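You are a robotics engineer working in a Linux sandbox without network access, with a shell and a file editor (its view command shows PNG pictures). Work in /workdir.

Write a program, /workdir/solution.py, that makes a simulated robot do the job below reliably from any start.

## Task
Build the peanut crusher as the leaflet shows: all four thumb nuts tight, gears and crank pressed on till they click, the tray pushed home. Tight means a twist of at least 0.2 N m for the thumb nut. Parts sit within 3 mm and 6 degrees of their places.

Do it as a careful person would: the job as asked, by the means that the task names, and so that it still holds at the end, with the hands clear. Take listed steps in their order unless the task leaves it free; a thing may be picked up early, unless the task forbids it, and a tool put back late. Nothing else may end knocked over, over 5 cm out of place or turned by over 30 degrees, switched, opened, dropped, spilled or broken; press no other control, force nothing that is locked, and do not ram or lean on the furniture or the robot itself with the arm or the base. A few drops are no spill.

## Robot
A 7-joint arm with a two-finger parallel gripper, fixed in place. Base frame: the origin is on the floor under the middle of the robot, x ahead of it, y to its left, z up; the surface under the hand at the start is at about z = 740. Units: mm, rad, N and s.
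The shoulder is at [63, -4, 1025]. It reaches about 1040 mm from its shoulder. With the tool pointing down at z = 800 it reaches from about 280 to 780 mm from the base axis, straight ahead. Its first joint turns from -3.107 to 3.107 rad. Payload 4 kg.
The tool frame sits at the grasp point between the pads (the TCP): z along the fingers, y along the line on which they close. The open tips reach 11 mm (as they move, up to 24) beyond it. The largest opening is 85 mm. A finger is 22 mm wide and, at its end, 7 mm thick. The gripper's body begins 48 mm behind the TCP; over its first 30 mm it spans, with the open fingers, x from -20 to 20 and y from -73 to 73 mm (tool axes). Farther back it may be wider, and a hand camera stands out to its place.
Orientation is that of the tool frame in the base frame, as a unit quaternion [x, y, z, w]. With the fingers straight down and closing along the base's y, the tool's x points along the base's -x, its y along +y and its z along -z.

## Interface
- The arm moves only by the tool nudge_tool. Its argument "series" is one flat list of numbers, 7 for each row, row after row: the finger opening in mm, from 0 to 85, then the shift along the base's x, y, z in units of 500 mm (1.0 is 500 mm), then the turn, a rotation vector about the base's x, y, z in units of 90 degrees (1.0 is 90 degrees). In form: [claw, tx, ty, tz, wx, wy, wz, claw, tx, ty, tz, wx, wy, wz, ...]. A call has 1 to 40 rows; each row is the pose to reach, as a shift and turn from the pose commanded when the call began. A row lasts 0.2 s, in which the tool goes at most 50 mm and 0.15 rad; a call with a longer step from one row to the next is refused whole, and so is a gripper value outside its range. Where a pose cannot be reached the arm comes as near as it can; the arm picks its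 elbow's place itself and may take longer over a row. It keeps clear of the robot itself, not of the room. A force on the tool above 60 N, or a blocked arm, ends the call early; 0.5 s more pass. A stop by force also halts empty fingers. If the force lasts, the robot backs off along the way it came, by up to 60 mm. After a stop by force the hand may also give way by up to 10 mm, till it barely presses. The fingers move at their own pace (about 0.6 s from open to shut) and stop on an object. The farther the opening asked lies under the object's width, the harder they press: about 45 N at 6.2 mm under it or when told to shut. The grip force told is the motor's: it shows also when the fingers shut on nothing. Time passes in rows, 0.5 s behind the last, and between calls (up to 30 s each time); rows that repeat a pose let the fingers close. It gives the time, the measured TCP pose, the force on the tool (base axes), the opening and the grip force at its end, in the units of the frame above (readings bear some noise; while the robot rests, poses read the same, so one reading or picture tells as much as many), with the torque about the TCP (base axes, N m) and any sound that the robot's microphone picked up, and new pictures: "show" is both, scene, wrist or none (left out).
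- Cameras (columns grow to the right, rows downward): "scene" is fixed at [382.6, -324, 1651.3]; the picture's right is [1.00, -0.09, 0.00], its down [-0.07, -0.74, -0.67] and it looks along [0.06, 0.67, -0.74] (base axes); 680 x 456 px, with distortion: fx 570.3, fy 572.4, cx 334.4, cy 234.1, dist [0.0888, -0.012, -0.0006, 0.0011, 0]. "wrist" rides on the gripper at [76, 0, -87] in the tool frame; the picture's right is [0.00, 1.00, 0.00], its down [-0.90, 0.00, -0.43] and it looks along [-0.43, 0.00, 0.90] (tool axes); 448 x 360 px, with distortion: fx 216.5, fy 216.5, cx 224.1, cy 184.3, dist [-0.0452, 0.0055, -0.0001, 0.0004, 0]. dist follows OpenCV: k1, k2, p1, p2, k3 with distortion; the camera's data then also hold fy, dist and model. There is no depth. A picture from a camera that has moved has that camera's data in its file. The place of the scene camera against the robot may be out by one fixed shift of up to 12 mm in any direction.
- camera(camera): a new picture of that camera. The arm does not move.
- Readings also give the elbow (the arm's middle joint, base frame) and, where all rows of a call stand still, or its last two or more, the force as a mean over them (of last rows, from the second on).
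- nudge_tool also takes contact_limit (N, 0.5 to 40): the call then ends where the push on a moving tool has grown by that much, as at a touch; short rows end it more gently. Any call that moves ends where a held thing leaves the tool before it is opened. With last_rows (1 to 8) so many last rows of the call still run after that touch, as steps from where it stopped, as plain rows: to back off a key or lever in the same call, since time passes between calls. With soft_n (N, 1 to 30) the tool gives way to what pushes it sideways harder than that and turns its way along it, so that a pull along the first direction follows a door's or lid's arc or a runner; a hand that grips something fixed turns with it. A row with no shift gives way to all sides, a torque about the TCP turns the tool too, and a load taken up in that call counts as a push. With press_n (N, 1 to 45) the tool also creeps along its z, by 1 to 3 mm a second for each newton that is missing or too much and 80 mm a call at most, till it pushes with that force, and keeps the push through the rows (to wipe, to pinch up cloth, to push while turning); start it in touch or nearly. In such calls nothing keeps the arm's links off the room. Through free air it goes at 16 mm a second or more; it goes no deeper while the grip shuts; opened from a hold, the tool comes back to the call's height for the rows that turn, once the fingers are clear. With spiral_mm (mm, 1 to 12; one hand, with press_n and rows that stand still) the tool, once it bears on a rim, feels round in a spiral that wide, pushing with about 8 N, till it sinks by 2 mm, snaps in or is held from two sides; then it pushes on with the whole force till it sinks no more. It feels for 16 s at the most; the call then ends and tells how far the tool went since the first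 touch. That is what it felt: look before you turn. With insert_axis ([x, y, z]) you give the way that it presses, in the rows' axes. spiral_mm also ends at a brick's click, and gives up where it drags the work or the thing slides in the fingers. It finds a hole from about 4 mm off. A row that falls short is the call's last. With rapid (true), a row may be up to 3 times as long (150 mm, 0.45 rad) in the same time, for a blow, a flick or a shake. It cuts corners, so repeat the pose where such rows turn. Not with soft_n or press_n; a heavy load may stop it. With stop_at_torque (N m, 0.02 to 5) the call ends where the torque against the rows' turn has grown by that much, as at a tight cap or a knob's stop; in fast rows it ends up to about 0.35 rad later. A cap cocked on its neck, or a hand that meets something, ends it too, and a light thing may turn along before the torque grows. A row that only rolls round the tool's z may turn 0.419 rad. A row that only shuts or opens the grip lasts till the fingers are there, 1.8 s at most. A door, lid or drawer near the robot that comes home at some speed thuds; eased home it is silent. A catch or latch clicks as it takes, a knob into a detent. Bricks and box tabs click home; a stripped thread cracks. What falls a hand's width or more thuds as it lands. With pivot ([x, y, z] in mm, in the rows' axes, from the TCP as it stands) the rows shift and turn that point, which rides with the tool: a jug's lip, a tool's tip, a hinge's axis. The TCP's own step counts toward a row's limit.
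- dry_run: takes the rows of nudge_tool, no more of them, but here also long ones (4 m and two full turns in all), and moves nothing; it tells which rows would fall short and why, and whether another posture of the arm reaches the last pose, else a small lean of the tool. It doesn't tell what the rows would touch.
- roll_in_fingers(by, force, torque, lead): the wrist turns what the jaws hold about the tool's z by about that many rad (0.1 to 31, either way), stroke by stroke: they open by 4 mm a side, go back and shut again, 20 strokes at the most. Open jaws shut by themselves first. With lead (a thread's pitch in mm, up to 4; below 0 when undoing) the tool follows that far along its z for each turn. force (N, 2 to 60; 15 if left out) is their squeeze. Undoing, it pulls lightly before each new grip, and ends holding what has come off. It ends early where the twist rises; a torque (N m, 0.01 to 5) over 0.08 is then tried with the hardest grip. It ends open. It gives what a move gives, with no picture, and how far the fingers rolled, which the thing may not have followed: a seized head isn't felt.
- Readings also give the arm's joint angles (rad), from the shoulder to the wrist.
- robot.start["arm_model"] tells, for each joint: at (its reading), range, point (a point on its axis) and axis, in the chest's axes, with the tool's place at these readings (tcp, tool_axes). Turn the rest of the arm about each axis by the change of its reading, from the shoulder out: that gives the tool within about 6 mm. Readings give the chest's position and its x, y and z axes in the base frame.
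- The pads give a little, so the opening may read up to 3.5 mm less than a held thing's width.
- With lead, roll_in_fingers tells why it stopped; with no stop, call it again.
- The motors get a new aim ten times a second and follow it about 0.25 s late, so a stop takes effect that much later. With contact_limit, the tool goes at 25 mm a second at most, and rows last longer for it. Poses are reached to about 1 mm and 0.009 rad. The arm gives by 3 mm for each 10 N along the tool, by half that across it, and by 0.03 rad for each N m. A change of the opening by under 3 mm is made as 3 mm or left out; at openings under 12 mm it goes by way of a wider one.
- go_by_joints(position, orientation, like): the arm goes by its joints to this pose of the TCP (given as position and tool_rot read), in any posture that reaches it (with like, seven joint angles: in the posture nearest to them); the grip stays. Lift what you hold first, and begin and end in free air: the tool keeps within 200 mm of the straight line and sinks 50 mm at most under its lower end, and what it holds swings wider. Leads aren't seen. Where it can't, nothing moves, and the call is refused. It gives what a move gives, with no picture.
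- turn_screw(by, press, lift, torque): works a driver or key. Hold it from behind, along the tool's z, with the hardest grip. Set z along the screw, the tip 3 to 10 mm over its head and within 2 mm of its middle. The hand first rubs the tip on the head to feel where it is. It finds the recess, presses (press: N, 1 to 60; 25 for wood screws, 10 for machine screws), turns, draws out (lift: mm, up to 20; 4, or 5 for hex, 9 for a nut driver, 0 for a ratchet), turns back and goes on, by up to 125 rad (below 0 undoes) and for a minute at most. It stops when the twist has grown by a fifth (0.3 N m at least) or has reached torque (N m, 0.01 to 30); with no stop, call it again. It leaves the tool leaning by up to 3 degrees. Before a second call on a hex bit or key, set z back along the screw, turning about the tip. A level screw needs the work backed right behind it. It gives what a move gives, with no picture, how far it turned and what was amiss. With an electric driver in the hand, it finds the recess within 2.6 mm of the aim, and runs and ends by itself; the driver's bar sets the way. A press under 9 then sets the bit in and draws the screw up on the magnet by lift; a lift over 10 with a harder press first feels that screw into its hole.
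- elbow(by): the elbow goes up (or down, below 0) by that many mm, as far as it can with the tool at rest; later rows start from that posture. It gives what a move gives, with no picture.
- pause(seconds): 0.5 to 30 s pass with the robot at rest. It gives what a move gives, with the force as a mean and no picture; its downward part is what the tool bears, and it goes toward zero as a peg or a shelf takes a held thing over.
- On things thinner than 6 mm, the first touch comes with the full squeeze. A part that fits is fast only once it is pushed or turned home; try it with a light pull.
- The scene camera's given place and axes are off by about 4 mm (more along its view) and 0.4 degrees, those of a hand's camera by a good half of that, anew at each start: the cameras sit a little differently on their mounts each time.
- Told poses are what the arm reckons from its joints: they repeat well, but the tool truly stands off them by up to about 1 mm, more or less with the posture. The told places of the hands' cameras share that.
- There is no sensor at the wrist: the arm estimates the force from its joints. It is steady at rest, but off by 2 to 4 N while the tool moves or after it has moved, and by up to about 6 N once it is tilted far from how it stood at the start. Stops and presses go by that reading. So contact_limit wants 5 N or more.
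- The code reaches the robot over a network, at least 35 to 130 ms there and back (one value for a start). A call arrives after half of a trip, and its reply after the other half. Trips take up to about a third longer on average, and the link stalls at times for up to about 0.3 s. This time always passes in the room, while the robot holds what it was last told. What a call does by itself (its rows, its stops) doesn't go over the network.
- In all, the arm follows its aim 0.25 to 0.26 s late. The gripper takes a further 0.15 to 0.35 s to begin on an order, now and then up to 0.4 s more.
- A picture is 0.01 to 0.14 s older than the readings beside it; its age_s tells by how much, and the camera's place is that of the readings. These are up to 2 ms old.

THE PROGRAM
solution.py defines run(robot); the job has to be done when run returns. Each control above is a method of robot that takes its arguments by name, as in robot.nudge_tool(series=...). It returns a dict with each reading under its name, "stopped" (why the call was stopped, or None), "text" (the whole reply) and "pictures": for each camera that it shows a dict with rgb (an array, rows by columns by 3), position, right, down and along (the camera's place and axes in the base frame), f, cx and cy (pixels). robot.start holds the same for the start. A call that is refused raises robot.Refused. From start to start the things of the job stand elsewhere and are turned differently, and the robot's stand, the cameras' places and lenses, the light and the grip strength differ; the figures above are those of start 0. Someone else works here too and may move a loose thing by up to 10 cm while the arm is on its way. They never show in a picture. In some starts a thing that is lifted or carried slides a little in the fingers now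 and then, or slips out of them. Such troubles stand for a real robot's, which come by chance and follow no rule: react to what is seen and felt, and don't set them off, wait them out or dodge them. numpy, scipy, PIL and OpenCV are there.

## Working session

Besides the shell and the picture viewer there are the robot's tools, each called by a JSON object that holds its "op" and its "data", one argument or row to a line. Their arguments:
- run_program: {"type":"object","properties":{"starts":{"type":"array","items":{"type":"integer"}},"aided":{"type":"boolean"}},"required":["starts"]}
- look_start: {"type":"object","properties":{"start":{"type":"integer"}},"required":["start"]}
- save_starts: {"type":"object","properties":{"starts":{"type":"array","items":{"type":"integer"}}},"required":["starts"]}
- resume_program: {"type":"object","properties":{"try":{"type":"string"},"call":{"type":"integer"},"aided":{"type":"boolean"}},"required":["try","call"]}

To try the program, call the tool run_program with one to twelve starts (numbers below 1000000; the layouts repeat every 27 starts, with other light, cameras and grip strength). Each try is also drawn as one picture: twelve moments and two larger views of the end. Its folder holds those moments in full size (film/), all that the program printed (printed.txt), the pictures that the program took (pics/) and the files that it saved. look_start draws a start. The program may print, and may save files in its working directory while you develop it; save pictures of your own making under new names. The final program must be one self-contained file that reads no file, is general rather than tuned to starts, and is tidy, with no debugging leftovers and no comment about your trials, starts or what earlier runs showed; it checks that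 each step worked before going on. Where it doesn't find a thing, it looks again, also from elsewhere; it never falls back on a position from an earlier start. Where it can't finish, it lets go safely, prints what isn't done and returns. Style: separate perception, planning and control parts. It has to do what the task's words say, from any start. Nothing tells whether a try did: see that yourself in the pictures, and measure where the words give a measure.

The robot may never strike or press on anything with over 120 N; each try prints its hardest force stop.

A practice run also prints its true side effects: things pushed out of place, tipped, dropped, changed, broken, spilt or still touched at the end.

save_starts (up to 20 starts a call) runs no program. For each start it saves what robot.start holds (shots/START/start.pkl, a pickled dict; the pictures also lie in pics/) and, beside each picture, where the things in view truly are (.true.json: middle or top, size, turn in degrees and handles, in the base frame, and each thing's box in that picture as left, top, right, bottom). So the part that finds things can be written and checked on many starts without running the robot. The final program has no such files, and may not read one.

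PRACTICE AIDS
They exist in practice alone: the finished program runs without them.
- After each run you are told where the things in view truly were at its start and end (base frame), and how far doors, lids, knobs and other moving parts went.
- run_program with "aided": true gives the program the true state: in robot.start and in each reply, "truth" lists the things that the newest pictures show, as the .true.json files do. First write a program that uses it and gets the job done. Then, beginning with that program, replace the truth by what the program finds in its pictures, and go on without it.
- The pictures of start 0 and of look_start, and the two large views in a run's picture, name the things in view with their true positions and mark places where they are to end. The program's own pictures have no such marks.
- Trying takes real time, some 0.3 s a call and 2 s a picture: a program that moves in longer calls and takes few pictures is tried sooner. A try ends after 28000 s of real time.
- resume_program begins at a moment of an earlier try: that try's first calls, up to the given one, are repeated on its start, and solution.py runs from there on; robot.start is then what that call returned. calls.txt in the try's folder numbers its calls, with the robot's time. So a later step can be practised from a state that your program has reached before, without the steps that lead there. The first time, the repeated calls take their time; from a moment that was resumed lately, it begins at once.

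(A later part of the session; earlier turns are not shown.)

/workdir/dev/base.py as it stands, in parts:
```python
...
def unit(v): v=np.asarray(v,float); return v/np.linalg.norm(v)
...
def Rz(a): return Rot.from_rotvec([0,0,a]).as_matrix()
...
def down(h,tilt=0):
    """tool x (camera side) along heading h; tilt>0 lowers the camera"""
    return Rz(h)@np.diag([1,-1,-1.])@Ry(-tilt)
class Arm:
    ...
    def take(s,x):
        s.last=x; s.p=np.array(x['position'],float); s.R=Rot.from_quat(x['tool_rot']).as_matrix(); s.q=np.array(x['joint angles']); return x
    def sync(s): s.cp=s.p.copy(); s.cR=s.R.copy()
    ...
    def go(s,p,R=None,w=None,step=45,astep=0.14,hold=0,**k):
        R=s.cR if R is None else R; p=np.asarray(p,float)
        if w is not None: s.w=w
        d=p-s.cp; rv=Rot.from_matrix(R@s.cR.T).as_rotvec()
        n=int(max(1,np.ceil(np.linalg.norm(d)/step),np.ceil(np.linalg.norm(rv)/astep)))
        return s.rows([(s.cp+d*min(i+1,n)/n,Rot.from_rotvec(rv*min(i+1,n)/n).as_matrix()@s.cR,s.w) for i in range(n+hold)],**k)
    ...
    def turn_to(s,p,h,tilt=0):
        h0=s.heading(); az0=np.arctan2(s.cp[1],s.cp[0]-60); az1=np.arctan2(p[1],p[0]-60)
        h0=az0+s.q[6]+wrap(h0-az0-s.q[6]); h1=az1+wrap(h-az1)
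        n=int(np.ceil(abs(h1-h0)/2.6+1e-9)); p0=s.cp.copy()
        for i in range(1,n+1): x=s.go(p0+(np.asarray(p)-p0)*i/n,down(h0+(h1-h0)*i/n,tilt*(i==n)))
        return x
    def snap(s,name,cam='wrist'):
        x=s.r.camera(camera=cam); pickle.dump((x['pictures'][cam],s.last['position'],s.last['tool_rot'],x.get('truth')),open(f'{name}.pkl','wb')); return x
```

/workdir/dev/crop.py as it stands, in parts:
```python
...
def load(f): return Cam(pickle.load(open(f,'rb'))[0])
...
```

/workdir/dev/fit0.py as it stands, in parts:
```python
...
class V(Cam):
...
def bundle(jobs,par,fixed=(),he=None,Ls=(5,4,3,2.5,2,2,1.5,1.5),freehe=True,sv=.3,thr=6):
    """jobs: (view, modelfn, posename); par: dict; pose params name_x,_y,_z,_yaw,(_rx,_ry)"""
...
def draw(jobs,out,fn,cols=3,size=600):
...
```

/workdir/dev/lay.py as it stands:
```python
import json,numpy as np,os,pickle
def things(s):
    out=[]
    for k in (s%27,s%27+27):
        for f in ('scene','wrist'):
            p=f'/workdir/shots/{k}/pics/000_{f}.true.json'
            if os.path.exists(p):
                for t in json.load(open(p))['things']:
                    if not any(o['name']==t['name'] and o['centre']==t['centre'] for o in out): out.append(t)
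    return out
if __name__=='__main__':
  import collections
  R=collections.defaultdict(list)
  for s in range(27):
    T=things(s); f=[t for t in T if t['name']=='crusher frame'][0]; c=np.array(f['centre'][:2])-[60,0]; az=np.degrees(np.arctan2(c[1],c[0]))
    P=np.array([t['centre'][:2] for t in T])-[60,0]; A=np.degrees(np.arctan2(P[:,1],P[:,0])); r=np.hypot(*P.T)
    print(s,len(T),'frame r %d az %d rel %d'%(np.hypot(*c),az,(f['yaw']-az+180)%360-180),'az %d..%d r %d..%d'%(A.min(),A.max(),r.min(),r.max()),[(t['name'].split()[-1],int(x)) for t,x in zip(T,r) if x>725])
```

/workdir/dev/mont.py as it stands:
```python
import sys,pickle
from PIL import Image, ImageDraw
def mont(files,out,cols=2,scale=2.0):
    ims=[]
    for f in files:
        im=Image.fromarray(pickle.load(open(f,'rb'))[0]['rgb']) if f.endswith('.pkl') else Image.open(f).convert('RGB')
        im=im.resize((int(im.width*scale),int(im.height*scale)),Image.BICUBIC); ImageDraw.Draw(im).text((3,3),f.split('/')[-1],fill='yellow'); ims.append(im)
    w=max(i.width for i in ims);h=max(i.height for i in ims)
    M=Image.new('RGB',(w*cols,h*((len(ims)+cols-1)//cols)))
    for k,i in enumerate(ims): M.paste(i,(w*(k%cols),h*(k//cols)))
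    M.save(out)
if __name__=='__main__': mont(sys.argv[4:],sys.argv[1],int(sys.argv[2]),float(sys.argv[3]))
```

View /tmp/a.png

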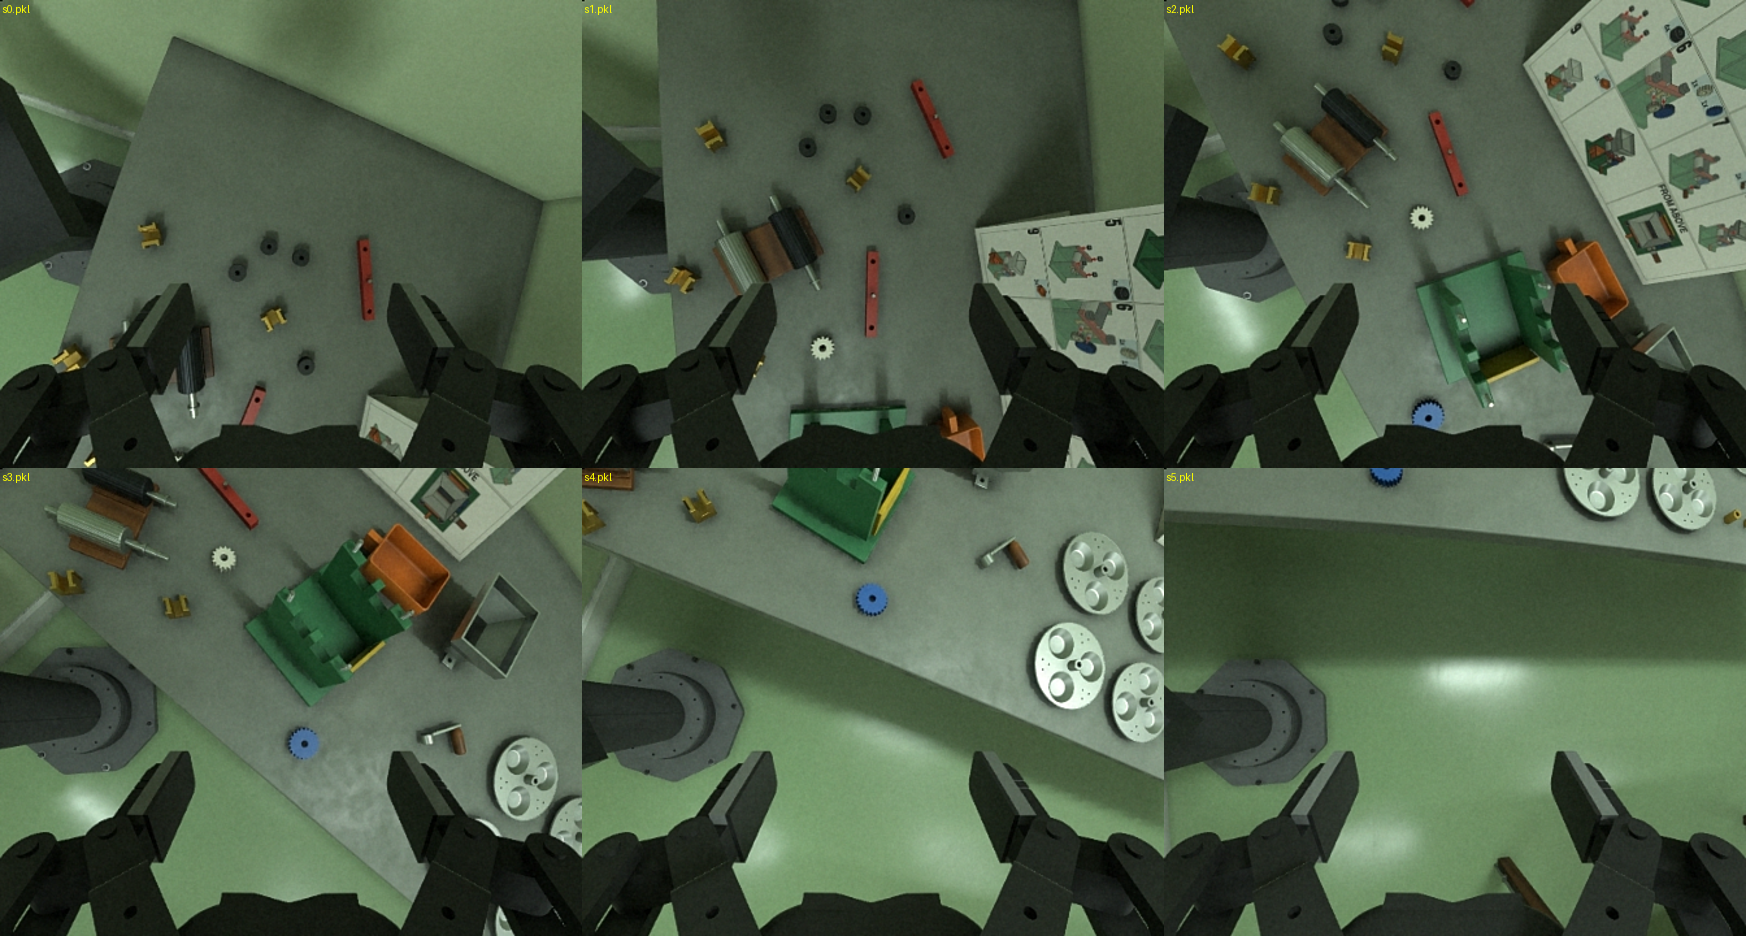

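View /tmp/b.png

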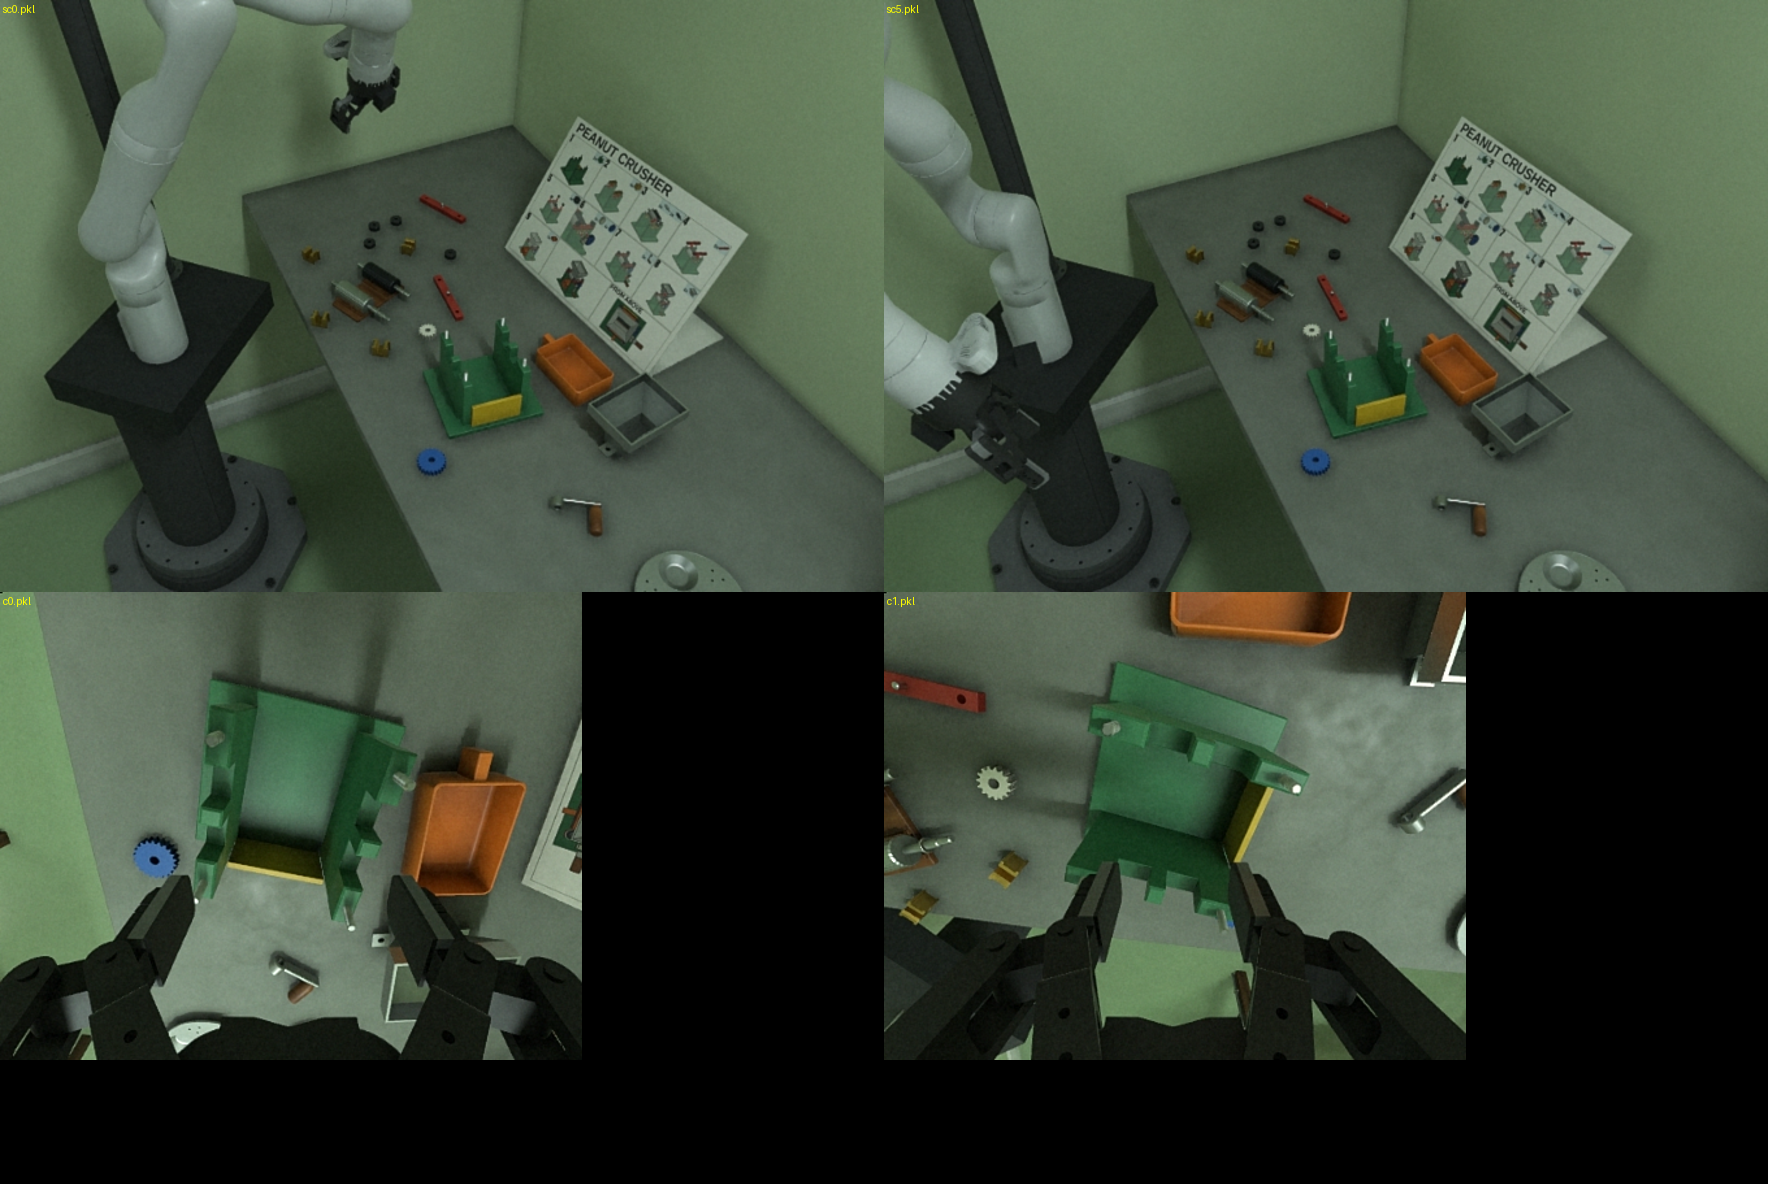

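```bash
cd /workdir/dev && python3 lay.py; python3 - <<'E'
from lay import things
for s in (6,24,19):
    print(s)
    for t in things(s): print('  ',{k:v for k,v in t.items() if k not in('box',)})
E
```

```text
0 16 frame r 578 az 42 rel -77 az 10..86 r 455..855 [('block', 727), ('bar', 728), ('hopper', 725), ('nut', 855), ('nut', 726), ('nut', 747), ('gear', 813)]
1 17 frame r 658 az 33 rel -178 az 0..81 r 399..950 [('hopper', 950), ('nut', 769)]
2 19 frame r 660 az 14 rel 133 az -11..66 r 377..829 [('hopper', 829), ('tray', 786)]
3 22 frame r 647 az -4 rel -102 az -36..38 r 406..722 []
4 16 frame r 386 az 5 rel 32 az -35..53 r 250..697 []
5 18 frame r 571 az 27 rel 10 az -12..82 r 285..753 [('hopper', 753)]
6 16 frame r 589 az 8 rel -151 az 5..64 r 287..843 [('hopper', 843), ('tray', 736)]
7 16 frame r 633 az 17 rel -66 az -6..66 r 399..841 [('hopper', 841), ('tray', 808)]
8 16 frame r 572 az 25 rel -70 az 4..74 r 338..899 [('hopper', 899)]
9 16 frame r 525 az 27 rel 67 az -16..62 r 358..819 [('bar', 819), ('nut', 799)]
10 16 frame r 549 az 21 rel -55 az 0..69 r 373..792 [('bar', 730), ('hopper', 792)]
11 16 frame r 415 az -13 rel -163 az -41..47 r 310..727 [('block', 727)]
12 16 frame r 576 az 14 rel -56 az -14..64 r 298..747 [('hopper', 747)]
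13 16 frame r 462 az 33 rel -79 az 10..82 r 352..777 [('bar', 777), ('nut', 768)]
14 16 frame r 647 az 17 rel 91 az -6..69 r 371..855 [('hopper', 855), ('tray', 760)]
15 16 frame r 479 az -9 rel -80 az -31..42 r 360..711 []
16 16 frame r 455 az 41 rel -95 az 3..90 r 328..757 [('bar', 757)]
17 16 frame r 542 az 18 rel -68 az -8..71 r 331..893 [('bar', 777), ('hopper', 893)]
18 16 frame r 536 az -37 rel -52 az -56..13 r 293..831 [('hopper', 831), ('tray', 740)]
19 16 frame r 599 az 22 rel -160 az -8..76 r 317..751 [('hopper', 751)]
20 16 frame r 601 az 17 rel -66 az -3..74 r 345..886 [('hopper', 886)]
21 16 frame r 528 az 19 rel -72 az -7..75 r 298..747 [('bar', 740), ('hopper', 747)]
22 16 frame r 659 az 17 rel -98 az -5..64 r 352..955 [('hopper', 955), ('tray', 807), ('nut', 749)]
23 16 frame r 612 az 21 rel -73 az -8..64 r 402..965 [('hopper', 965), ('tray', 744), ('nut', 729)]
24 16 frame r 550 az 5 rel -135 az -10..73 r 294..813 [('bar', 750), ('hopper', 813), ('tray', 770)]
25 16 frame r 530 az -30 rel -145 az -51..25 r 240..852 [('hopper', 852)]
26 16 frame r 436 az -3 rel -88 az -39..54 r 238..679 []
6
   {'name': 'crusher frame', 'centre': [643.0, 85.0, 805.0], 'size': [170.0, 150.0, 131.0], 'yaw': -143.0, 'tilt': 0, 'foot_top_z': [740.0, 871.0]}
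   {'name': 'bearing block', 'centre': [306.0, 148.0, 752.0], 'size': [21.0, 30.0, 24.0], 'yaw': 97.0, 'tilt': 0, 'foot_top_z': [740.0, 764.0]}
   {'name': 'bearing block', 'centre': [387.0, 401.0, 752.0], 'size': [21.0, 30.0, 24.0], 'yaw': 0.0, 'tilt': 0, 'foot_top_z': [740.0, 764.0]}
   {'name': 'bearing block', 'centre': [442.0, 118.0, 752.0], 'size': [21.0, 30.0, 24.0], 'yaw': -80.0, 'tilt': 0, 'foot_top_z': [740.0, 764.0]}
   {'name': 'bearing block', 'centre': [209.0, 310.0, 752.0], 'size': [21.0, 30.0, 24.0], 'yaw': -105.0, 'tilt': 0, 'foot_top_z': [740.0, 764.0]}
   {'name': 'long silver roller', 'centre': [364.0, 207.0, 765.0], 'size': [35.0, 35.0, 155.0], 'yaw': -113.0, 'tilt': 90, 'foot_top_z': [747.0, 784.0]}
   {'name': 'short black roller', 'centre': [384.0, 276.0, 765.0], 'size': [35.0, 35.0, 138.0], 'yaw': -113.0, 'tilt': 90, 'foot_top_z': [747.0, 784.0]}
   {'name': 'clamp bar', 'centre': [512.0, 291.0, 751.0], 'size': [16.0, 124.0, 22.0], 'yaw': -140.0, 'tilt': 0, 'foot_top_z': [740.0, 762.0]}
   {'name': 'clamp bar', 'centre': [409.0, 554.0, 751.0], 'size': [16.0, 124.0, 22.0], 'yaw': -112.0, 'tilt': 0, 'foot_top_z': [740.0, 762.0]}
   {'name': 'hopper', 'centre': [900.0, 81.0, 780.0], 'size': [124.0, 96.0, 81.0], 'yaw': -127.0, 'tilt': 0, 'foot_top_z': [740.0, 821.0]}
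   {'name': 'catch tray', 'centre': [773.0, 186.0, 760.0], 'size': [82.0, 142.0, 40.0], 'yaw': -129.0, 'tilt': 0, 'foot_top_z': [740.0, 780.0]}
   {'name': 'thumb nut', 'centre': [476.0, 411.0, 747.0], 'size': [25.0, 24.0, 15.0], 'yaw': -62.0, 'tilt': 0, 'foot_top_z': [740.0, 755.0]}
   {'name': 'thumb nut', 'centre': [294.0, 443.0, 747.0], 'size': [25.0, 24.0, 15.0], 'yaw': -123.0, 'tilt': 0, 'foot_top_z': [740.0, 755.0]}
   {'name': 'thumb nut', 'centre': [306.0, 387.0, 747.0], 'size': [25.0, 24.0, 15.0], 'yaw': -63.0, 'tilt': 0, 'foot_top_z': [740.0, 755.0]}
   {'name': 'thumb nut', 'centre': [330.0, 477.0, 747.0], 'size': [25.0, 24.0, 15.0], 'yaw': 1.0, 'tilt': 0, 'foot_top_z': [740.0, 755.0]}
   {'name': 'small white gear', 'centre': [506.0, 189.0, 746.0], 'size': [29.0, 29.0, 12.0], 'yaw': -166.0, 'tilt': 0, 'foot_top_z': [740.0, 752.0]}
24
   {'name': 'crusher frame', 'centre': [608.0, 52.0, 805.0], 'size': [170.0, 150.0, 131.0], 'yaw': -130.0, 'tilt': 0, 'foot_top_z': [740.0, 871.0]}
   {'name': 'bearing block', 'centre': [166.0, 365.0, 752.0], 'size': [21.0, 30.0, 24.0], 'yaw': 3.0, 'tilt': 0, 'foot_top_z': [740.0, 764.0]}
   {'name': 'bearing block', 'centre': [480.0, 383.0, 752.0], 'size': [21.0, 30.0, 24.0], 'yaw': -176.0, 'tilt': 0, 'foot_top_z': [740.0, 764.0]}
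   {'name': 'bearing block', 'centre': [677.0, 176.0, 752.0], 'size': [21.0, 30.0, 24.0], 'yaw': -105.0, 'tilt': 0, 'foot_top_z': [740.0, 764.0]}
   {'name': 'bearing block', 'centre': [534.0, 199.0, 752.0], 'size': [21.0, 30.0, 24.0], 'yaw': -93.0, 'tilt': 0, 'foot_top_z': [740.0, 764.0]}
   {'name': 'long silver roller', 'centre': [373.0, 208.0, 765.0], 'size': [35.0, 35.0, 155.0], 'yaw': -153.0, 'tilt': 90, 'foot_top_z': [747.0, 784.0]}
   {'name': 'short black roller', 'centre': [433.0, 248.0, 765.0], 'size': [35.0, 35.0, 138.0], 'yaw': -153.0, 'tilt': 90, 'foot_top_z': [747.0, 784.0]}
   {'name': 'clamp bar', 'centre': [585.0, 287.0, 751.0], 'size': [16.0, 124.0, 22.0], 'yaw': 70.0, 'tilt': 0, 'foot_top_z': [740.0, 762.0]}
   {'name': 'clamp bar', 'centre': [557.0, 563.0, 751.0], 'size': [16.0, 124.0, 22.0], 'yaw': -167.0, 'tilt': 0, 'foot_top_z': [740.0, 762.0]}
   {'name': 'hopper', 'centre': [867.0, -99.0, 780.0], 'size': [124.0, 96.0, 81.0], 'yaw': -46.0, 'tilt': 0, 'foot_top_z': [740.0, 821.0]}
   {'name': 'catch tray', 'centre': [828.0, 62.0, 760.0], 'size': [82.0, 142.0, 40.0], 'yaw': -44.0, 'tilt': 0, 'foot_top_z': [740.0, 780.0]}
   {'name': 'thumb nut', 'centre': [588.0, 440.0, 747.0], 'size': [25.0, 24.0, 15.0], 'yaw': 152.0, 'tilt': 0, 'foot_top_z': [740.0, 755.0]}
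   {'name': 'thumb nut', 'centre': [227.0, 282.0, 747.0], 'size': [25.0, 24.0, 15.0], 'yaw': -138.0, 'tilt': 0, 'foot_top_z': [740.0, 755.0]}
   {'name': 'thumb nut', 'centre': [296.0, 176.0, 747.0], 'size': [25.0, 24.0, 15.0], 'yaw': -112.0, 'tilt': 0, 'foot_top_z': [740.0, 755.0]}
   {'name': 'small white gear', 'centre': [709.0, 228.0, 746.0], 'size': [29.0, 29.0, 12.0], 'yaw': -51.0, 'tilt': 0, 'foot_top_z': [740.0, 752.0]}
   {'name': 'large blue gear', 'centre': [671.0, -113.0, 746.0], 'size': [43.0, 43.0, 12.0], 'yaw': 127.0, 'tilt': 0, 'foot_top_z': [740.0, 752.0]}
19
   {'name': 'crusher frame', 'centre': [614.0, 228.0, 805.0], 'size': [170.0, 150.0, 131.0], 'yaw': -138.0, 'tilt': 0, 'foot_top_z': [740.0, 871.0]}
   {'name': 'bearing block', 'centre': [420.0, 486.0, 752.0], 'size': [21.0, 30.0, 24.0], 'yaw': 56.0, 'tilt': 0, 'foot_top_z': [740.0, 764.0]}
   {'name': 'bearing block', 'centre': [663.0, 97.0, 752.0], 'size': [21.0, 30.0, 24.0], 'yaw': -163.0, 'tilt': 0, 'foot_top_z': [740.0, 764.0]}
   {'name': 'bearing block', 'centre': [550.0, 6.0, 752.0], 'size': [21.0, 30.0, 24.0], 'yaw': 130.0, 'tilt': 0, 'foot_top_z': [740.0, 764.0]}
   {'name': 'bearing block', 'centre': [151.0, 367.0, 752.0], 'size': [21.0, 30.0, 24.0], 'yaw': -139.0, 'tilt': 0, 'foot_top_z': [740.0, 764.0]}
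   {'name': 'long silver roller', 'centre': [329.0, 168.0, 765.0], 'size': [35.0, 35.0, 155.0], 'yaw': -135.0, 'tilt': 90, 'foot_top_z': [747.0, 784.0]}
   {'name': 'short black roller', 'centre': [374.0, 225.0, 765.0], 'size': [35.0, 35.0, 138.0], 'yaw': -135.0, 'tilt': 90, 'foot_top_z': [747.0, 784.0]}
   {'name': 'clamp bar', 'centre': [471.0, 406.0, 751.0], 'size': [16.0, 124.0, 22.0], 'yaw': -5.0, 'tilt': 0, 'foot_top_z': [740.0, 762.0]}
   {'name': 'clamp bar', 'centre': [631.0, 380.0, 751.0], 'size': [16.0, 124.0, 22.0], 'yaw': -140.0, 'tilt': 0, 'foot_top_z': [740.0, 762.0]}
   {'name': 'hopper', 'centre': [803.0, -113.0, 780.0], 'size': [124.0, 96.0, 81.0], 'yaw': 140.0, 'tilt': 0, 'foot_top_z': [740.0, 821.0]}
   {'name': 'catch tray', 'centre': [743.0, 38.0, 760.0], 'size': [82.0, 142.0, 40.0], 'yaw': -48.0, 'tilt': 0, 'foot_top_z': [740.0, 780.0]}
   {'name': 'thumb nut', 'centre': [297.0, 479.0, 747.0], 'size': [25.0, 24.0, 15.0], 'yaw': -143.0, 'tilt': 0, 'foot_top_z': [740.0, 755.0]}
   {'name': 'thumb nut', 'centre': [507.0, 497.0, 747.0], 'size': [25.0, 24.0, 15.0], 'yaw': 99.0, 'tilt': 0, 'foot_top_z': [740.0, 755.0]}
   {'name': 'thumb nut', 'centre': [315.0, 321.0, 747.0], 'size': [25.0, 24.0, 15.0], 'yaw': 12.0, 'tilt': 0, 'foot_top_z': [740.0, 755.0]}
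   {'name': 'thumb nut', 'centre': [300.0, 375.0, 747.0], 'size': [25.0, 24.0, 15.0], 'yaw': -114.0, 'tilt': 0, 'foot_top_z': [740.0, 755.0]}
   {'name': 'small white gear', 'centre': [492.0, 296.0, 746.0], 'size': [29.0, 29.0, 12.0], 'yaw': -41.0, 'tilt': 0, 'foot_top_z': [740.0, 752.0]}
```

```bash
cd /workdir/dev && export OMP_NUM_THREADS=1 OPENBLAS_NUM_THREADS=1 && cat > m6.py <<'E'
from m_frame import *
import pickle,sys
for st in (114,109,110,111,112,113):
    R=f'../runs/008_start{st}/'
    tr=[t for t in pickle.load(open(R+'start.pkl','rb'))['truth'] if t['name']=='crusher frame'][0]
    par=dict(f_x=tr['centre'][0],f_y=tr['centre'][1],f_z=740,f_yaw=tr['yaw'],bx=85,by=75,bh=12,wy=62.5,H=111.3,F=88,s0=6,s1=31.4,wi=43.5,wo=57.5,sx=50.5,sy=48,sr=3,sh=131,yx=43,y0=62.7,y1=68.5,yh=60)
    jobs=[(V(R+f'c{k}.pkl'),frame,'f') for k in (0,1,2,3)]
    print(st,tr['centre'],tr['yaw'])
    par,he,out=bundle(jobs,par,fixed=[k for k in par if not k.startswith('f_')],Ls=(7,6,5,4,3,2.5,2,2,1.5,1.5))
    if st==114: draw(jobs,out,'/tmp/a.png',cols=4,size=450)
import json
for k in ('s3','s4','s2'):
    for t in pickle.load(open(f'../runs/008_start114/{k}.pkl','rb'))[3]:
        if t['name'] in('crank','large blue gear','leaflet','roller rest'): print(k,{a:b for a,b in t.items() if a!='box'})
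E
python3 m6.py
```

```text
114 [643.0, 85.0, 805.0] -143.0
f_x=643.49(0.16) f_y=85.82(0.16) f_z=737.84(1.56) f_yaw=-142.54(0.74)
he [ 1.73  0.32  0.01 -0.78 -0.    0.78] [0.99 0.7  1.41 0.15 1.11 2.32]
E rms [0.03 0.06 0.12 0.03 0.01 0.02] med |d| [0.2, 0.23, 0.19, 0.22]
109 [610.0, 362.0, 805.0] -145.0
f_x=610.16(0.17) f_y=361.75(0.17) f_z=739.10(1.56) f_yaw=-144.68(0.74)
he [ 2.09 -0.2  -0.18  0.79 -0.37  0.59] [1.   0.71 1.41 0.19 1.13 2.31]
E rms [0.1  0.06 0.03 0.02 0.02 0.03] med |d| [0.21, 0.22, 0.3, 0.21]
110 [699.0, 167.0, 805.0] 148.0
f_x=698.58(0.17) f_y=167.19(0.17) f_z=742.25(1.56) f_yaw=148.39(0.73)
he [ 0.25 -1.   -0.24  0.28 -0.49  0.01] [1.   0.7  1.42 0.17 1.11 2.32]
E rms [0.05 0.09 0.06 0.02 0.02 0.03] med |d| [0.24, 0.34, 0.22, 0.31]
111 [705.0, -56.0, 805.0] -107.0
f_x=705.18(0.17) f_y=-55.65(0.17) f_z=733.75(1.56) f_yaw=-107.24(0.73)
he [-1.28 -1.78 -1.69 -0.14  0.92 -0.04] [1.02 0.71 1.41 0.18 1.11 2.31]
E rms [0.04 0.06 0.13 0.02 0.02 0.03] med |d| [0.23, 0.23, 0.44, 0.24]
112 [445.0, 39.0, 805.0] 38.0
f_x=444.49(0.16) f_y=39.00(0.16) f_z=737.91(1.56) f_yaw=38.34(0.73)
he [ 1.19 -0.96 -0.63 -0.2   0.22  0.64] [1.01 0.7  1.41 0.16 1.12 2.31]
E rms [0.04 0.03 0.13 0.02 0.03 0.02] med |d| [0.2, 0.21, 0.25, 0.19]
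113 [565.0, 267.0, 805.0] 38.0
f_x=565.22(0.17) f_y=267.36(0.17) f_z=735.13(1.56) f_yaw=38.16(0.73)
he [ 0.41 -2.35 -1.73 -0.57 -0.87 -0.31] [1.03 0.71 1.42 0.21 1.11 2.31]
E rms [0.22 0.22 0.16 0.04 0.04 0.03] med |d| [0.34, 0.36, 0.34, 0.38]
```

```bash
cd /workdir/dev && python3 - <<'E'
import pickle
seen=set()
for k in ('s0','s1','s2','s3','s4','s5','c0','c1','c2','c3'):
    for t in pickle.load(open(f'../runs/008_start114/{k}.pkl','rb'))[3] or []:
        key=(t['name'],tuple(t['centre']))
        if key not in seen and t['name'] not in('bearing block','thumb nut','clamp bar'): seen.add(key); print(k,{a:b for a,b in t.items() if a!='box'})
E
cat > x0.py <<'E'
F0=np.array([643.5,85.8,740]); FY=np.radians(-142.7); FR=Rz(FY); OFF=np.array([.4,.5,0])
def fp(x,y,z): return F0+FR@np.array([x,y,z],float)
def tip(w): return 11+np.sqrt(57.5**2-(w/2-5.5)**2)-44
def besth(h,p,per=np.pi):
    az=np.arctan2(p[1],p[0]-60); return az+(h-az+per/2)%per-per/2
def txt(x): print('   T:',x['text'].replace('\n',' | ')[:900])
def rise(a,z):
    if a.cp[2]<z-1: a.go([a.cp[0],a.cp[1],z])
def pick(a,xy,h,w,tipz,name,wo=None,sq=8):
    p=np.array([xy[0],xy[1],740+tipz+tip(w)])+OFF
    rise(a,930); a.w=wo or w+16; a.turn_to([p[0],p[1],930],h); a.go(p+[0,0,50],hold=1); a.snap(name+'_pre'); a.go(p,step=20,hold=1)
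    a.go(p,w=max(w-sq,0),hold=4); a.go(p+[0,0,40],step=20,hold=1); a.snap(name+'_held'); return p
def carry(a,p,h,z=930):
    rise(a,z); a.turn_to([p[0],p[1],z],h)
E
cat > e6.py <<'E'
def run(robot):
    import contextlib
    with open('log.txt','w') as f, contextlib.redirect_stdout(f):
        a=Arm(robot)
        B=[((306,148),97),((387,401),0),((442,118),-80),((209,310),-105)]
        for k,((xy,yw),(sx,sy)) in enumerate(zip(B,((-1,-1),(-1,1),(1,-1),(1,1)))):
            print('== block',k)
            pick(a,xy,besth(np.radians(yw+90),xy),21,4,f'blk{k}')
            t=fp(sx*50.5,sy*18.7,88+4+tip(21)); carry(a,t,besth(FY+np.pi/2,t))
            a.go(t+[0,0,32],hold=1); a.snap(f'blk{k}_hover')
            x=a.go(t+[0,0,-2],step=5,contact_limit=8); txt(x)
            if a.p[2]>t[2]+3:
                x=a.go(a.cp,hold=3,press_n=12,spiral_mm=4); txt(x); a.sync()
            print('depth left',a.p[2]-t[2])
            a.go(a.cp,w=32,hold=3); rise(a,930); a.snap(f'blk{k}_done')
E
cat base.py x0.py e6.py > ../solution.py
```

```text
s0 {'name': 'crusher frame', 'centre': [643.0, 85.0, 805.0], 'size': [170.0, 150.0, 131.0], 'yaw': -143.0, 'tilt': 0, 'foot_top_z': [740.0, 871.0]}
s0 {'name': 'long silver roller', 'centre': [364.0, 207.0, 765.0], 'size': [35.0, 35.0, 155.0], 'yaw': -113.0, 'tilt': 90, 'foot_top_z': [747.0, 784.0]}
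s0 {'name': 'short black roller', 'centre': [384.0, 276.0, 765.0], 'size': [35.0, 35.0, 138.0], 'yaw': -113.0, 'tilt': 90, 'foot_top_z': [747.0, 784.0]}
s0 {'name': 'hopper', 'centre': [900.0, 81.0, 780.0], 'size': [124.0, 96.0, 81.0], 'yaw': -127.0, 'tilt': 0, 'foot_top_z': [740.0, 821.0]}
s0 {'name': 'catch tray', 'centre': [773.0, 186.0, 760.0], 'size': [82.0, 142.0, 40.0], 'yaw': -129.0, 'tilt': 0, 'foot_top_z': [740.0, 780.0]}
s0 {'name': 'small white gear', 'centre': [506.0, 189.0, 746.0], 'size': [29.0, 29.0, 12.0], 'yaw': -166.0, 'tilt': 0, 'foot_top_z': [740.0, 752.0]}
```

{"op": "run_program", "data": {
  "starts": [114],
  "aided": true
}}

```text
start 114: the program ran to its end; ended at 79 s after 61 calls; force stops 0; side effects: none; picture: runs/009_start114/film.png
truly, at the start (base frame, mm): crusher frame middle [643.0, 85.0, 805.0], turned -143.0 degrees; bearing block middle [306.0, 148.0, 752.0], turned 97.0 degrees; bearing block middle [387.0, 401.0, 752.0], turned 0.0 degrees; bearing block middle [442.0, 118.0, 752.0], turned -80.0 degrees; bearing block middle [209.0, 310.0, 752.0], turned -105.0 degrees; long silver roller middle [364.0, 207.0, 765.0], turned -113.0 degrees; short black roller middle [384.0, 276.0, 765.0], turned -113.0 degrees; clamp bar middle [512.0, 291.0, 751.0], turned -140.0 degrees; clamp bar middle [409.0, 554.0, 751.0], turned -112.0 degrees; hopper middle [900.0, 81.0, 780.0], turned -127.0 degrees; catch tray middle [773.0, 186.0, 760.0], turned -129.0 degrees; thumb nut middle [476.0, 411.0, 747.0], turned -62.0 degrees; thumb nut middle [294.0, 443.0, 747.0], turned -123.0 degrees; thumb nut middle [306.0, 387.0, 747.0], turned -63.0 degrees; thumb nut middle [330.0, 477.0, 747.0], turned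 1.0 degrees; small white gear middle [506.0, 189.0, 746.0], turned -166.0 degrees
truly, at the end (base frame, mm): crusher frame middle [643.0, 85.0, 805.0], turned -143.0 degrees; bearing block middle [673.0, 130.0, 840.0], turned 37.0 degrees; bearing block middle [695.0, 100.0, 840.0], turned -143.0 degrees; bearing block middle [592.0, 70.0, 840.0], turned -142.0 degrees; bearing block middle [585.0, 191.0, 752.0], turned -17.0 degrees; long silver roller middle [364.0, 207.0, 765.0], turned -113.0 degrees; short black roller middle [384.0, 276.0, 765.0], turned -113.0 degrees; clamp bar middle [512.0, 291.0, 751.0], turned -140.0 degrees; clamp bar middle [409.0, 554.0, 751.0], turned -112.0 degrees; hopper middle [900.0, 81.0, 780.0], turned -127.0 degrees; catch tray middle [773.0, 186.0, 760.0], turned -129.0 degrees; thumb nut middle [294.0, 443.0, 747.0], turned -123.0 degrees; thumb nut middle [306.0, 387.0, 747.0], turned -63.0 degrees; thumb nut middle [330.0, 477.0, 747.0], turned 1.0 degrees; small white gear middle [506.0, 189.0, 746.0], turned -166.0 degrees; large blue gear middle [609.0, -79.0, 746.0], turned 12.0 degrees
```

```bash
cd /workdir/runs/009_start114 && cut -c1-420 log.txt | sed -n '1,16p;48,80p'; cd /workdir/dev; R=../runs/009_start114; python3 mont.py /tmp/a.png 4 1.0 $R/blk2_pre.pkl $R/blk2_held.pkl $R/blk2_hover.pkl $R/blk2_done.pkl $R/blk3_pre.pkl $R/blk3_held.pkl $R/blk3_hover.pkl $R/blk3_done.pkl
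```

```text
== block 0
go [ 388.2  153.9 1000.1] err [-0.1  0.8 -0.6] rot [-0.003 -0.    -0.004] None F [-0.9, 0.8, 1.4] w 36.7 0.1 t 2.8 q [ 0.028  0.22  -0.499  1.798  0.115  1.154  1.065]
go [306.4 148.5 930. ] err [-0.5  0.3 -0.7] rot [ 0. -0. -0.] None F [0.9, 1.2, 1.6] w 36.7 0.1 t 5.5 q [ 0.243  0.129 -0.326  2.152  0.054  0.866 -0.48 ]
go [306.4 148.5 818.3] err [-0.4  0.4  0.1] rot [0.002 0.002 0.004] None F [0.6, 2.4, 0.3] w 36.7 0.0 t 6.8 q [ 0.349  0.403 -0.239  2.325  0.218  0.433 -0.644]
go [306.4 148.5 768.3] err [-0.8  0.2 -0.7] rot [0.002 0.002 0.004] None F [-0.1, 2.2, 2.2] w 36.7 0.1 t 8.2 q [ 0.442  0.555 -0.126  2.372  0.29   0.229 -0.707]
go [306.4 148.5 768.3] err [-0.8  0.2 -0.6] rot [0.002 0.002 0.004] None F [0.2, 1.9, 2.5] w 20.7 35.6 t 10.4 q [ 0.442  0.555 -0.126  2.372  0.29   0.229 -0.707]
go [306.4 148.5 808.3] err [-0.1  0.3  0.3] rot [0.002 0.    0.004] None F [1.3, 1.7, -0.5] w 20.7 35.3 t 11.5 q [ 0.367  0.431 -0.218  2.335  0.234  0.394 -0.656]
go [306.4 148.5 930. ] err [-0.8 -0.2 -0.1] rot [ 0.    -0.     0.004] None F [-2.7, 1.3, 0.7] w 20.7 35.0 t 12.7 q [ 0.239  0.129 -0.33   2.152  0.052  0.867 -0.476]
go [672.3 131.3 930. ] err [ 0.1  0.  -0.2] rot [ 0.004  0.003 -0.003] None F [-1.8, 1.7, 0.0] w 20.7 35.8 t 15.1 q [ 0.208  0.857  0.     0.909 -0.003  1.375 -1.131]
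go [672.3 131.3 888.3] err [-0.4  0.1 -1. ] rot [ 0.001  0.002 -0.002] None F [-0.7, 2.3, -1.6] w 20.7 35.2 t 16.0 q [ 0.209  0.887  0.002  0.988 -0.003  1.267 -1.127]
go [672.3 131.3 854.3] err [-0.1  0.   1.6] rot [ 0.002 -0.001 -0.002] None F [0.8, 2.9, 2.0] w 20.7 35.7 t 18.0 q [ 0.209  0.916  0.003  1.031 -0.005  1.192 -1.126]
   T: time: 18.0 | position: [672.2, 131.3, 855.9] | tool_rot: [0.896, -0.445, 0.0, -0.001] | force: [0.8, 2.9, 2.0] | moment: [-0.53, 0.12, 0.11] | gripper_width: 20.7 | grasp_force: 35.7 | joint angles: [0.209, 0.916, 0.003, 1.031, -0.005, 1.192, -1.126] | elbow: [387.9, 63.8, 1281.2] | joints allow a turn about the tool's z of: [2.269, -4.712] | chest position: [0.2, 0.0, 1024.7] | chest axes: [[1.0, 0.0, 0.0], [0
depth left -0.38219618694802193
go [672.3 131.3 854.3] err [ 0.4  0.1 -0.4] rot [ 0.002 -0.001 -0.002] None F [1.7, 2.6, 1.4] w 32.4 0.1 t 19.8 q [ 0.209  0.918  0.003  1.035 -0.005  1.189 -1.126]
go [672.3 131.3 930. ] err [-0.2 -0.2  0.1] rot [ 0.004 -0.002 -0.002] None F [-2.2, -0.3, 1.9] w 32.4 0.0 t 20.7 q [ 0.211  0.853  0.01   0.915 -0.01   1.37  -1.124]
== block 1
go [209.4 310.5 768.3] err [-0.5  0.5 -0.3] rot [-0.004  0.001  0.001] None F [1.0, 1.6, 0.7] w 20.7 36.6 t 67.8 q [ 0.984  0.611 -0.185  2.185  0.3    0.372 -1.679]
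go [209.4 310.5 808.3] err [-0.5 -0.1 -0.1] rot [-0.004  0.001  0.001] None F [0.3, 2.1, 1.2] w 20.7 36.3 t 69.0 q [ 0.937  0.51  -0.244  2.157  0.25   0.503 -1.632]
go [209.4 310.5 930. ] err [-0.7 -0.2  0. ] rot [-0.004  0.001  0.001] None F [-3.1, 0.9, -1.6] w 20.7 36.5 t 70.3 q [ 0.846  0.257 -0.333  1.993  0.106  0.911 -1.497]
go [614.7  40.3 930. ] err [-37.3  23.5  -1.3] rot [0.003 0.005 0.06 ] stopped in row 11: the held thing left the tool; the commanded pose is now the measured one F [-0.9, 0.4, -0.4] w 12.5 0.0 t 72.8 q [ 0.11   0.602 -0.014  1.407  0.005  1.138 -0.984]
   TEXT time: 72.8 | position: [577.4, 63.8, 928.7] | tool_rot: [0.909, -0.417, -0.003, 0.0] | force: [-0.9, 0.4, -0.4] | moment: [-0.26, -0.14, 0.02] | gripper_width: 12.5 | grasp_force: 0.0 | joint angles: [0.11, 0.602, -0.014, 1.407, 0.005, 1.138, -0.984] | elbow: [298.0, 20.9, 1371.0] | joints allow a turn about the tool's z of: [2.793, -4.712] | chest position: [-0.0, 0.0, 1024.7] | chest axes: [[1.0, 0.0001, 0.
go [614.7  40.3 888.3] err [ 0.1 -0.7 -0.6] rot [ 0.001 -0.003 -0.   ] None F [-0.2, 2.2, 0.9] w 12.5 0.0 t 73.9 q [ 0.063  0.721 -0.007  1.325  0.002  1.098 -0.93 ]
go [614.7  40.3 854.3] err [ 0.1 -0.3 -0.1] rot [ 0.001 -0.003 -0.   ] None F [-0.2, 2.1, 2.5] w 12.5 0.1 t 75.9 q [ 0.066  0.761 -0.005  1.367  0.     1.018 -0.93 ]
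   T: time: 75.9 | position: [614.8, 40.0, 854.2] | tool_rot: [0.909, -0.417, -0.002, -0.001] | force: [-0.2, 2.1, 2.5] | moment: [-0.38, 0.02, 0.06] | gripper_width: 12.5 | grasp_force: 0.1 | joint angles: [0.066, 0.761, -0.005, 1.367, 0.0, 1.018, -0.93] | elbow: [350.0, 14.0, 1329.1] | joints allow a turn about the tool's z of: [2.793, -4.712] | chest position: [0.2, 0.0, 1024.7] | chest axes: [[1.0, 0.0, 0.0], [0.
depth left -2.0821961869479537
go [614.7  40.3 854.3] err [ 0.1 -0.3 -0.1] rot [ 0.001 -0.003 -0.   ] None F [-0.2, 2.1, 2.5] w 32.4 0.0 t 77.7 q [ 0.066  0.761 -0.005  1.367  0.     1.018 -0.93 ]
go [614.7  40.3 930. ] err [ 0.2 -0.   1. ] rot [ 0.001 -0.003 -0.   ] None F [0.7, 1.7, 1.1] w 32.4 0.0 t 78.8 q [ 0.07   0.677  0.002  1.26  -0.003  1.206 -0.927]
```

View /tmp/a.png

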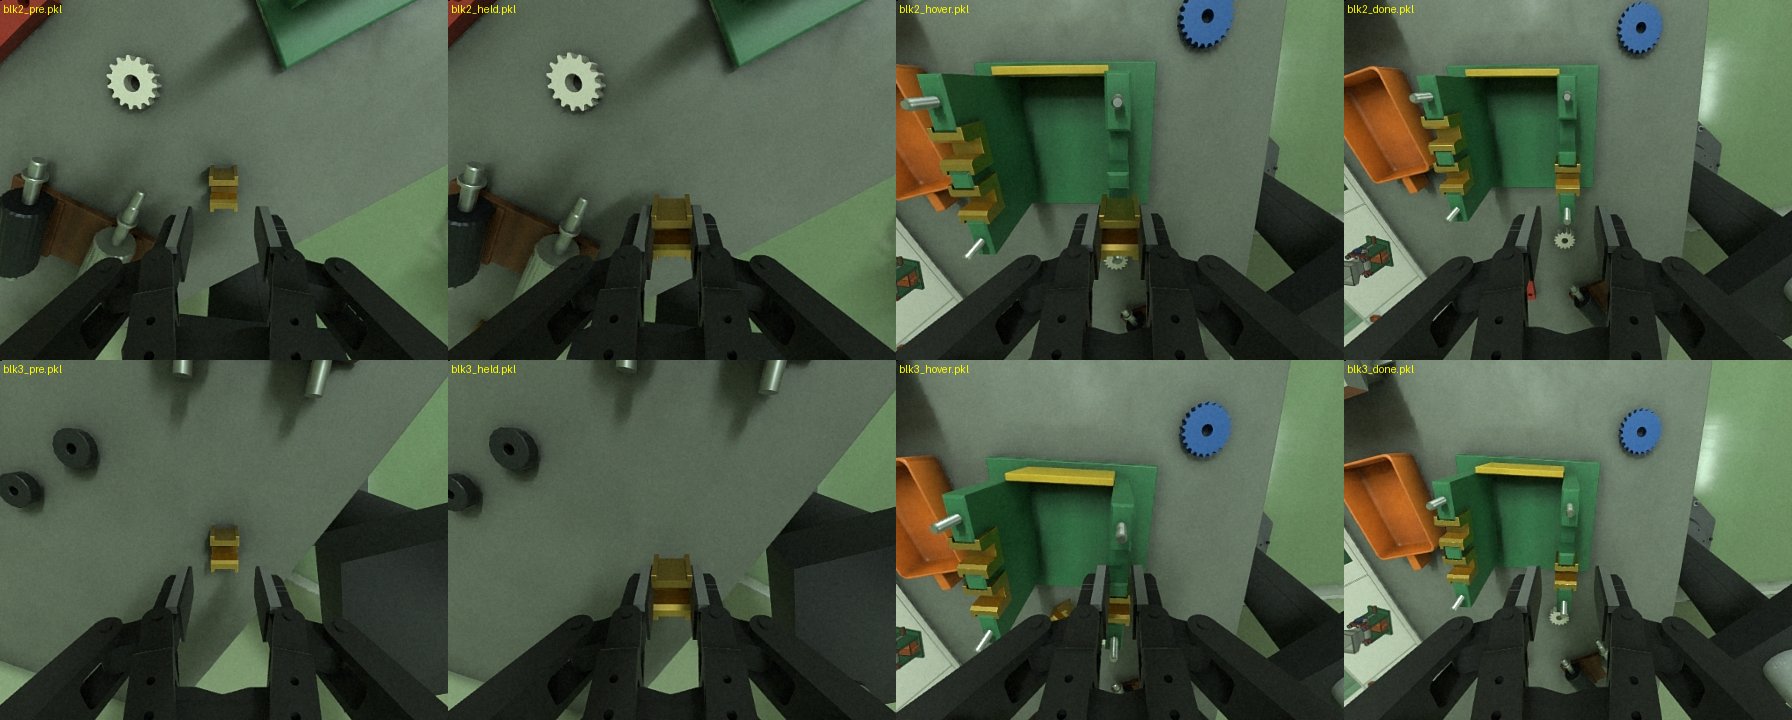

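```bash
cd /workdir/dev && tail -3 ../runs/009_start114/calls.txt | cut -c1-200; ls ../runs/009_start114 | head -30; cat > e7.py <<'E'
def tiltR(h,ax,ang): return Rot.from_rotvec(unit(ax)*ang).as_matrix()@down(h)
def run(robot):
    import contextlib
    with open('log.txt','w') as f, contextlib.redirect_stdout(f):
        a=Arm(robot)
        xy=(585,191); pick(a,xy,besth(np.radians(-17+90),xy),21,4,'blk3')
        t=fp(50.5,18.7,88+4+tip(21)); carry(a,t,besth(FY+np.pi/2,t)); a.go(t+[0,0,32],hold=1)
        x=a.go(t+[0,0,-3],step=5,contact_limit=8); print('depth left',a.p[2]-t[2])
        a.go(a.cp,w=32,hold=3); rise(a,930)
        # rollers: long end direction
        e=np.array([np.cos(np.radians(-23)),np.sin(np.radians(-23))])
        for name,c,off,sy,tl in(('sil',(364,207),16.5,-1,0),('blk',(384,276),8,1,55)):
            print('==',name)
            xy=np.array(c)-e*off
            pick(a,xy,np.radians(-23),35,25-8,name,wo=50,sq=12)
            ax=fp(0,sy*18.7,101); R=tiltR(FY,FR[:,0],-np.radians(tl)); t=ax-R[:,2]*(tip(35)-8)
            carry(a,ax,FY,950); a.go(t+[0,0,45],R,hold=1); a.snap(name+'_hover'); a.go(t+[0,0,16],hold=1)
            x=a.go(t+[0,0,-4],step=5,contact_limit=8); print('depth left',a.p[2]-t[2]); a.snap(name+'_in')
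            a.go(a.p,w=42,hold=3); a.go(a.cp-R[:,2]*60,step=15); a.go(ax+[0,0,100],down(FY),hold=1); a.snap(name+'_done')
        for k,(xy,yw,sx) in enumerate((((512,291),-140,-1),((409,554),-112,1))):
            print('== bar',k)
            pick(a,xy,besth(np.radians(yw+90),xy),16,5.5,f'bar{k}',sq=16)
            t=fp(sx*50.5,0,112+5.5+tip(16)); carry(a,t,besth(FY+np.pi/2,t)); a.go(t+[0,0,27],hold=1); a.snap(f'bar{k}_hover')
            x=a.go(t+[0,0,-3],step=5,contact_limit=8); print('depth left',a.p[2]-t[2])
            if a.p[2]>t[2]+3:
                x=a.go(a.cp,hold=3,press_n=12,spiral_mm=4); txt(x); a.sync(); print('depth left',a.p[2]-t[2])
            a.go(a.p,w=24,hold=3); rise(a,940); a.snap(f'bar{k}_done')
        print('== nut')
        xy=(476,411); pick(a,xy,besth(0,xy),24,4,'nut0',sq=8)
        t=fp(50.5,48,131+4+tip(24)); carry(a,t,besth(FY+np.pi/2,t)); a.go(t+[0,0,10],hold=1); a.snap('nut0_hover')
        x=a.go(t+[0,0,-10],step=3,contact_limit=6); print('depth left',a.p[2]-t[2]); a.snap('nut0_touch')
        for i in range(3):
            x=a.take(robot.roll_in_fingers(by=25,lead=1.0,torque=0.3)); txt(x); print(x['text'][-600:]); a.sync(); print('depth',a.p[2]-t[2]); a.snap(f'nut0_r{i}')
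E
cat base.py x0.py e7.py > ../solution.py
```

```text
59 77.7 s nudge_tool
60 78.8 s nudge_tool
61 78.8 s camera
blk0_done.pkl
blk0_held.pkl
blk0_hover.pkl
blk0_pre.pkl
blk1_done.pkl
blk1_held.pkl
blk1_hover.pkl
blk1_pre.pkl
blk2_done.pkl
blk2_held.pkl
blk2_hover.pkl
blk2_pre.pkl
blk3_done.pkl
blk3_held.pkl
blk3_hover.pkl
blk3_pre.pkl
calls.txt
film
film.png
log.txt
pics
printed.txt
solution.py
```

```bash
cd /workdir/dev && sed -i 's/pick(a,xy,np.radians(-23),35/pick(a,xy,np.radians(157),35/; s/tiltR(FY,FR/tiltR(FY+np.pi,FR/; s/carry(a,ax,FY,950)/carry(a,ax,FY+np.pi,950)/; s/\[0,0,100\],down(FY)/[0,0,100],down(FY+np.pi)/' e7.py && cat base.py x0.py e7.py > ../solution.py
```

```text
(no output)
```

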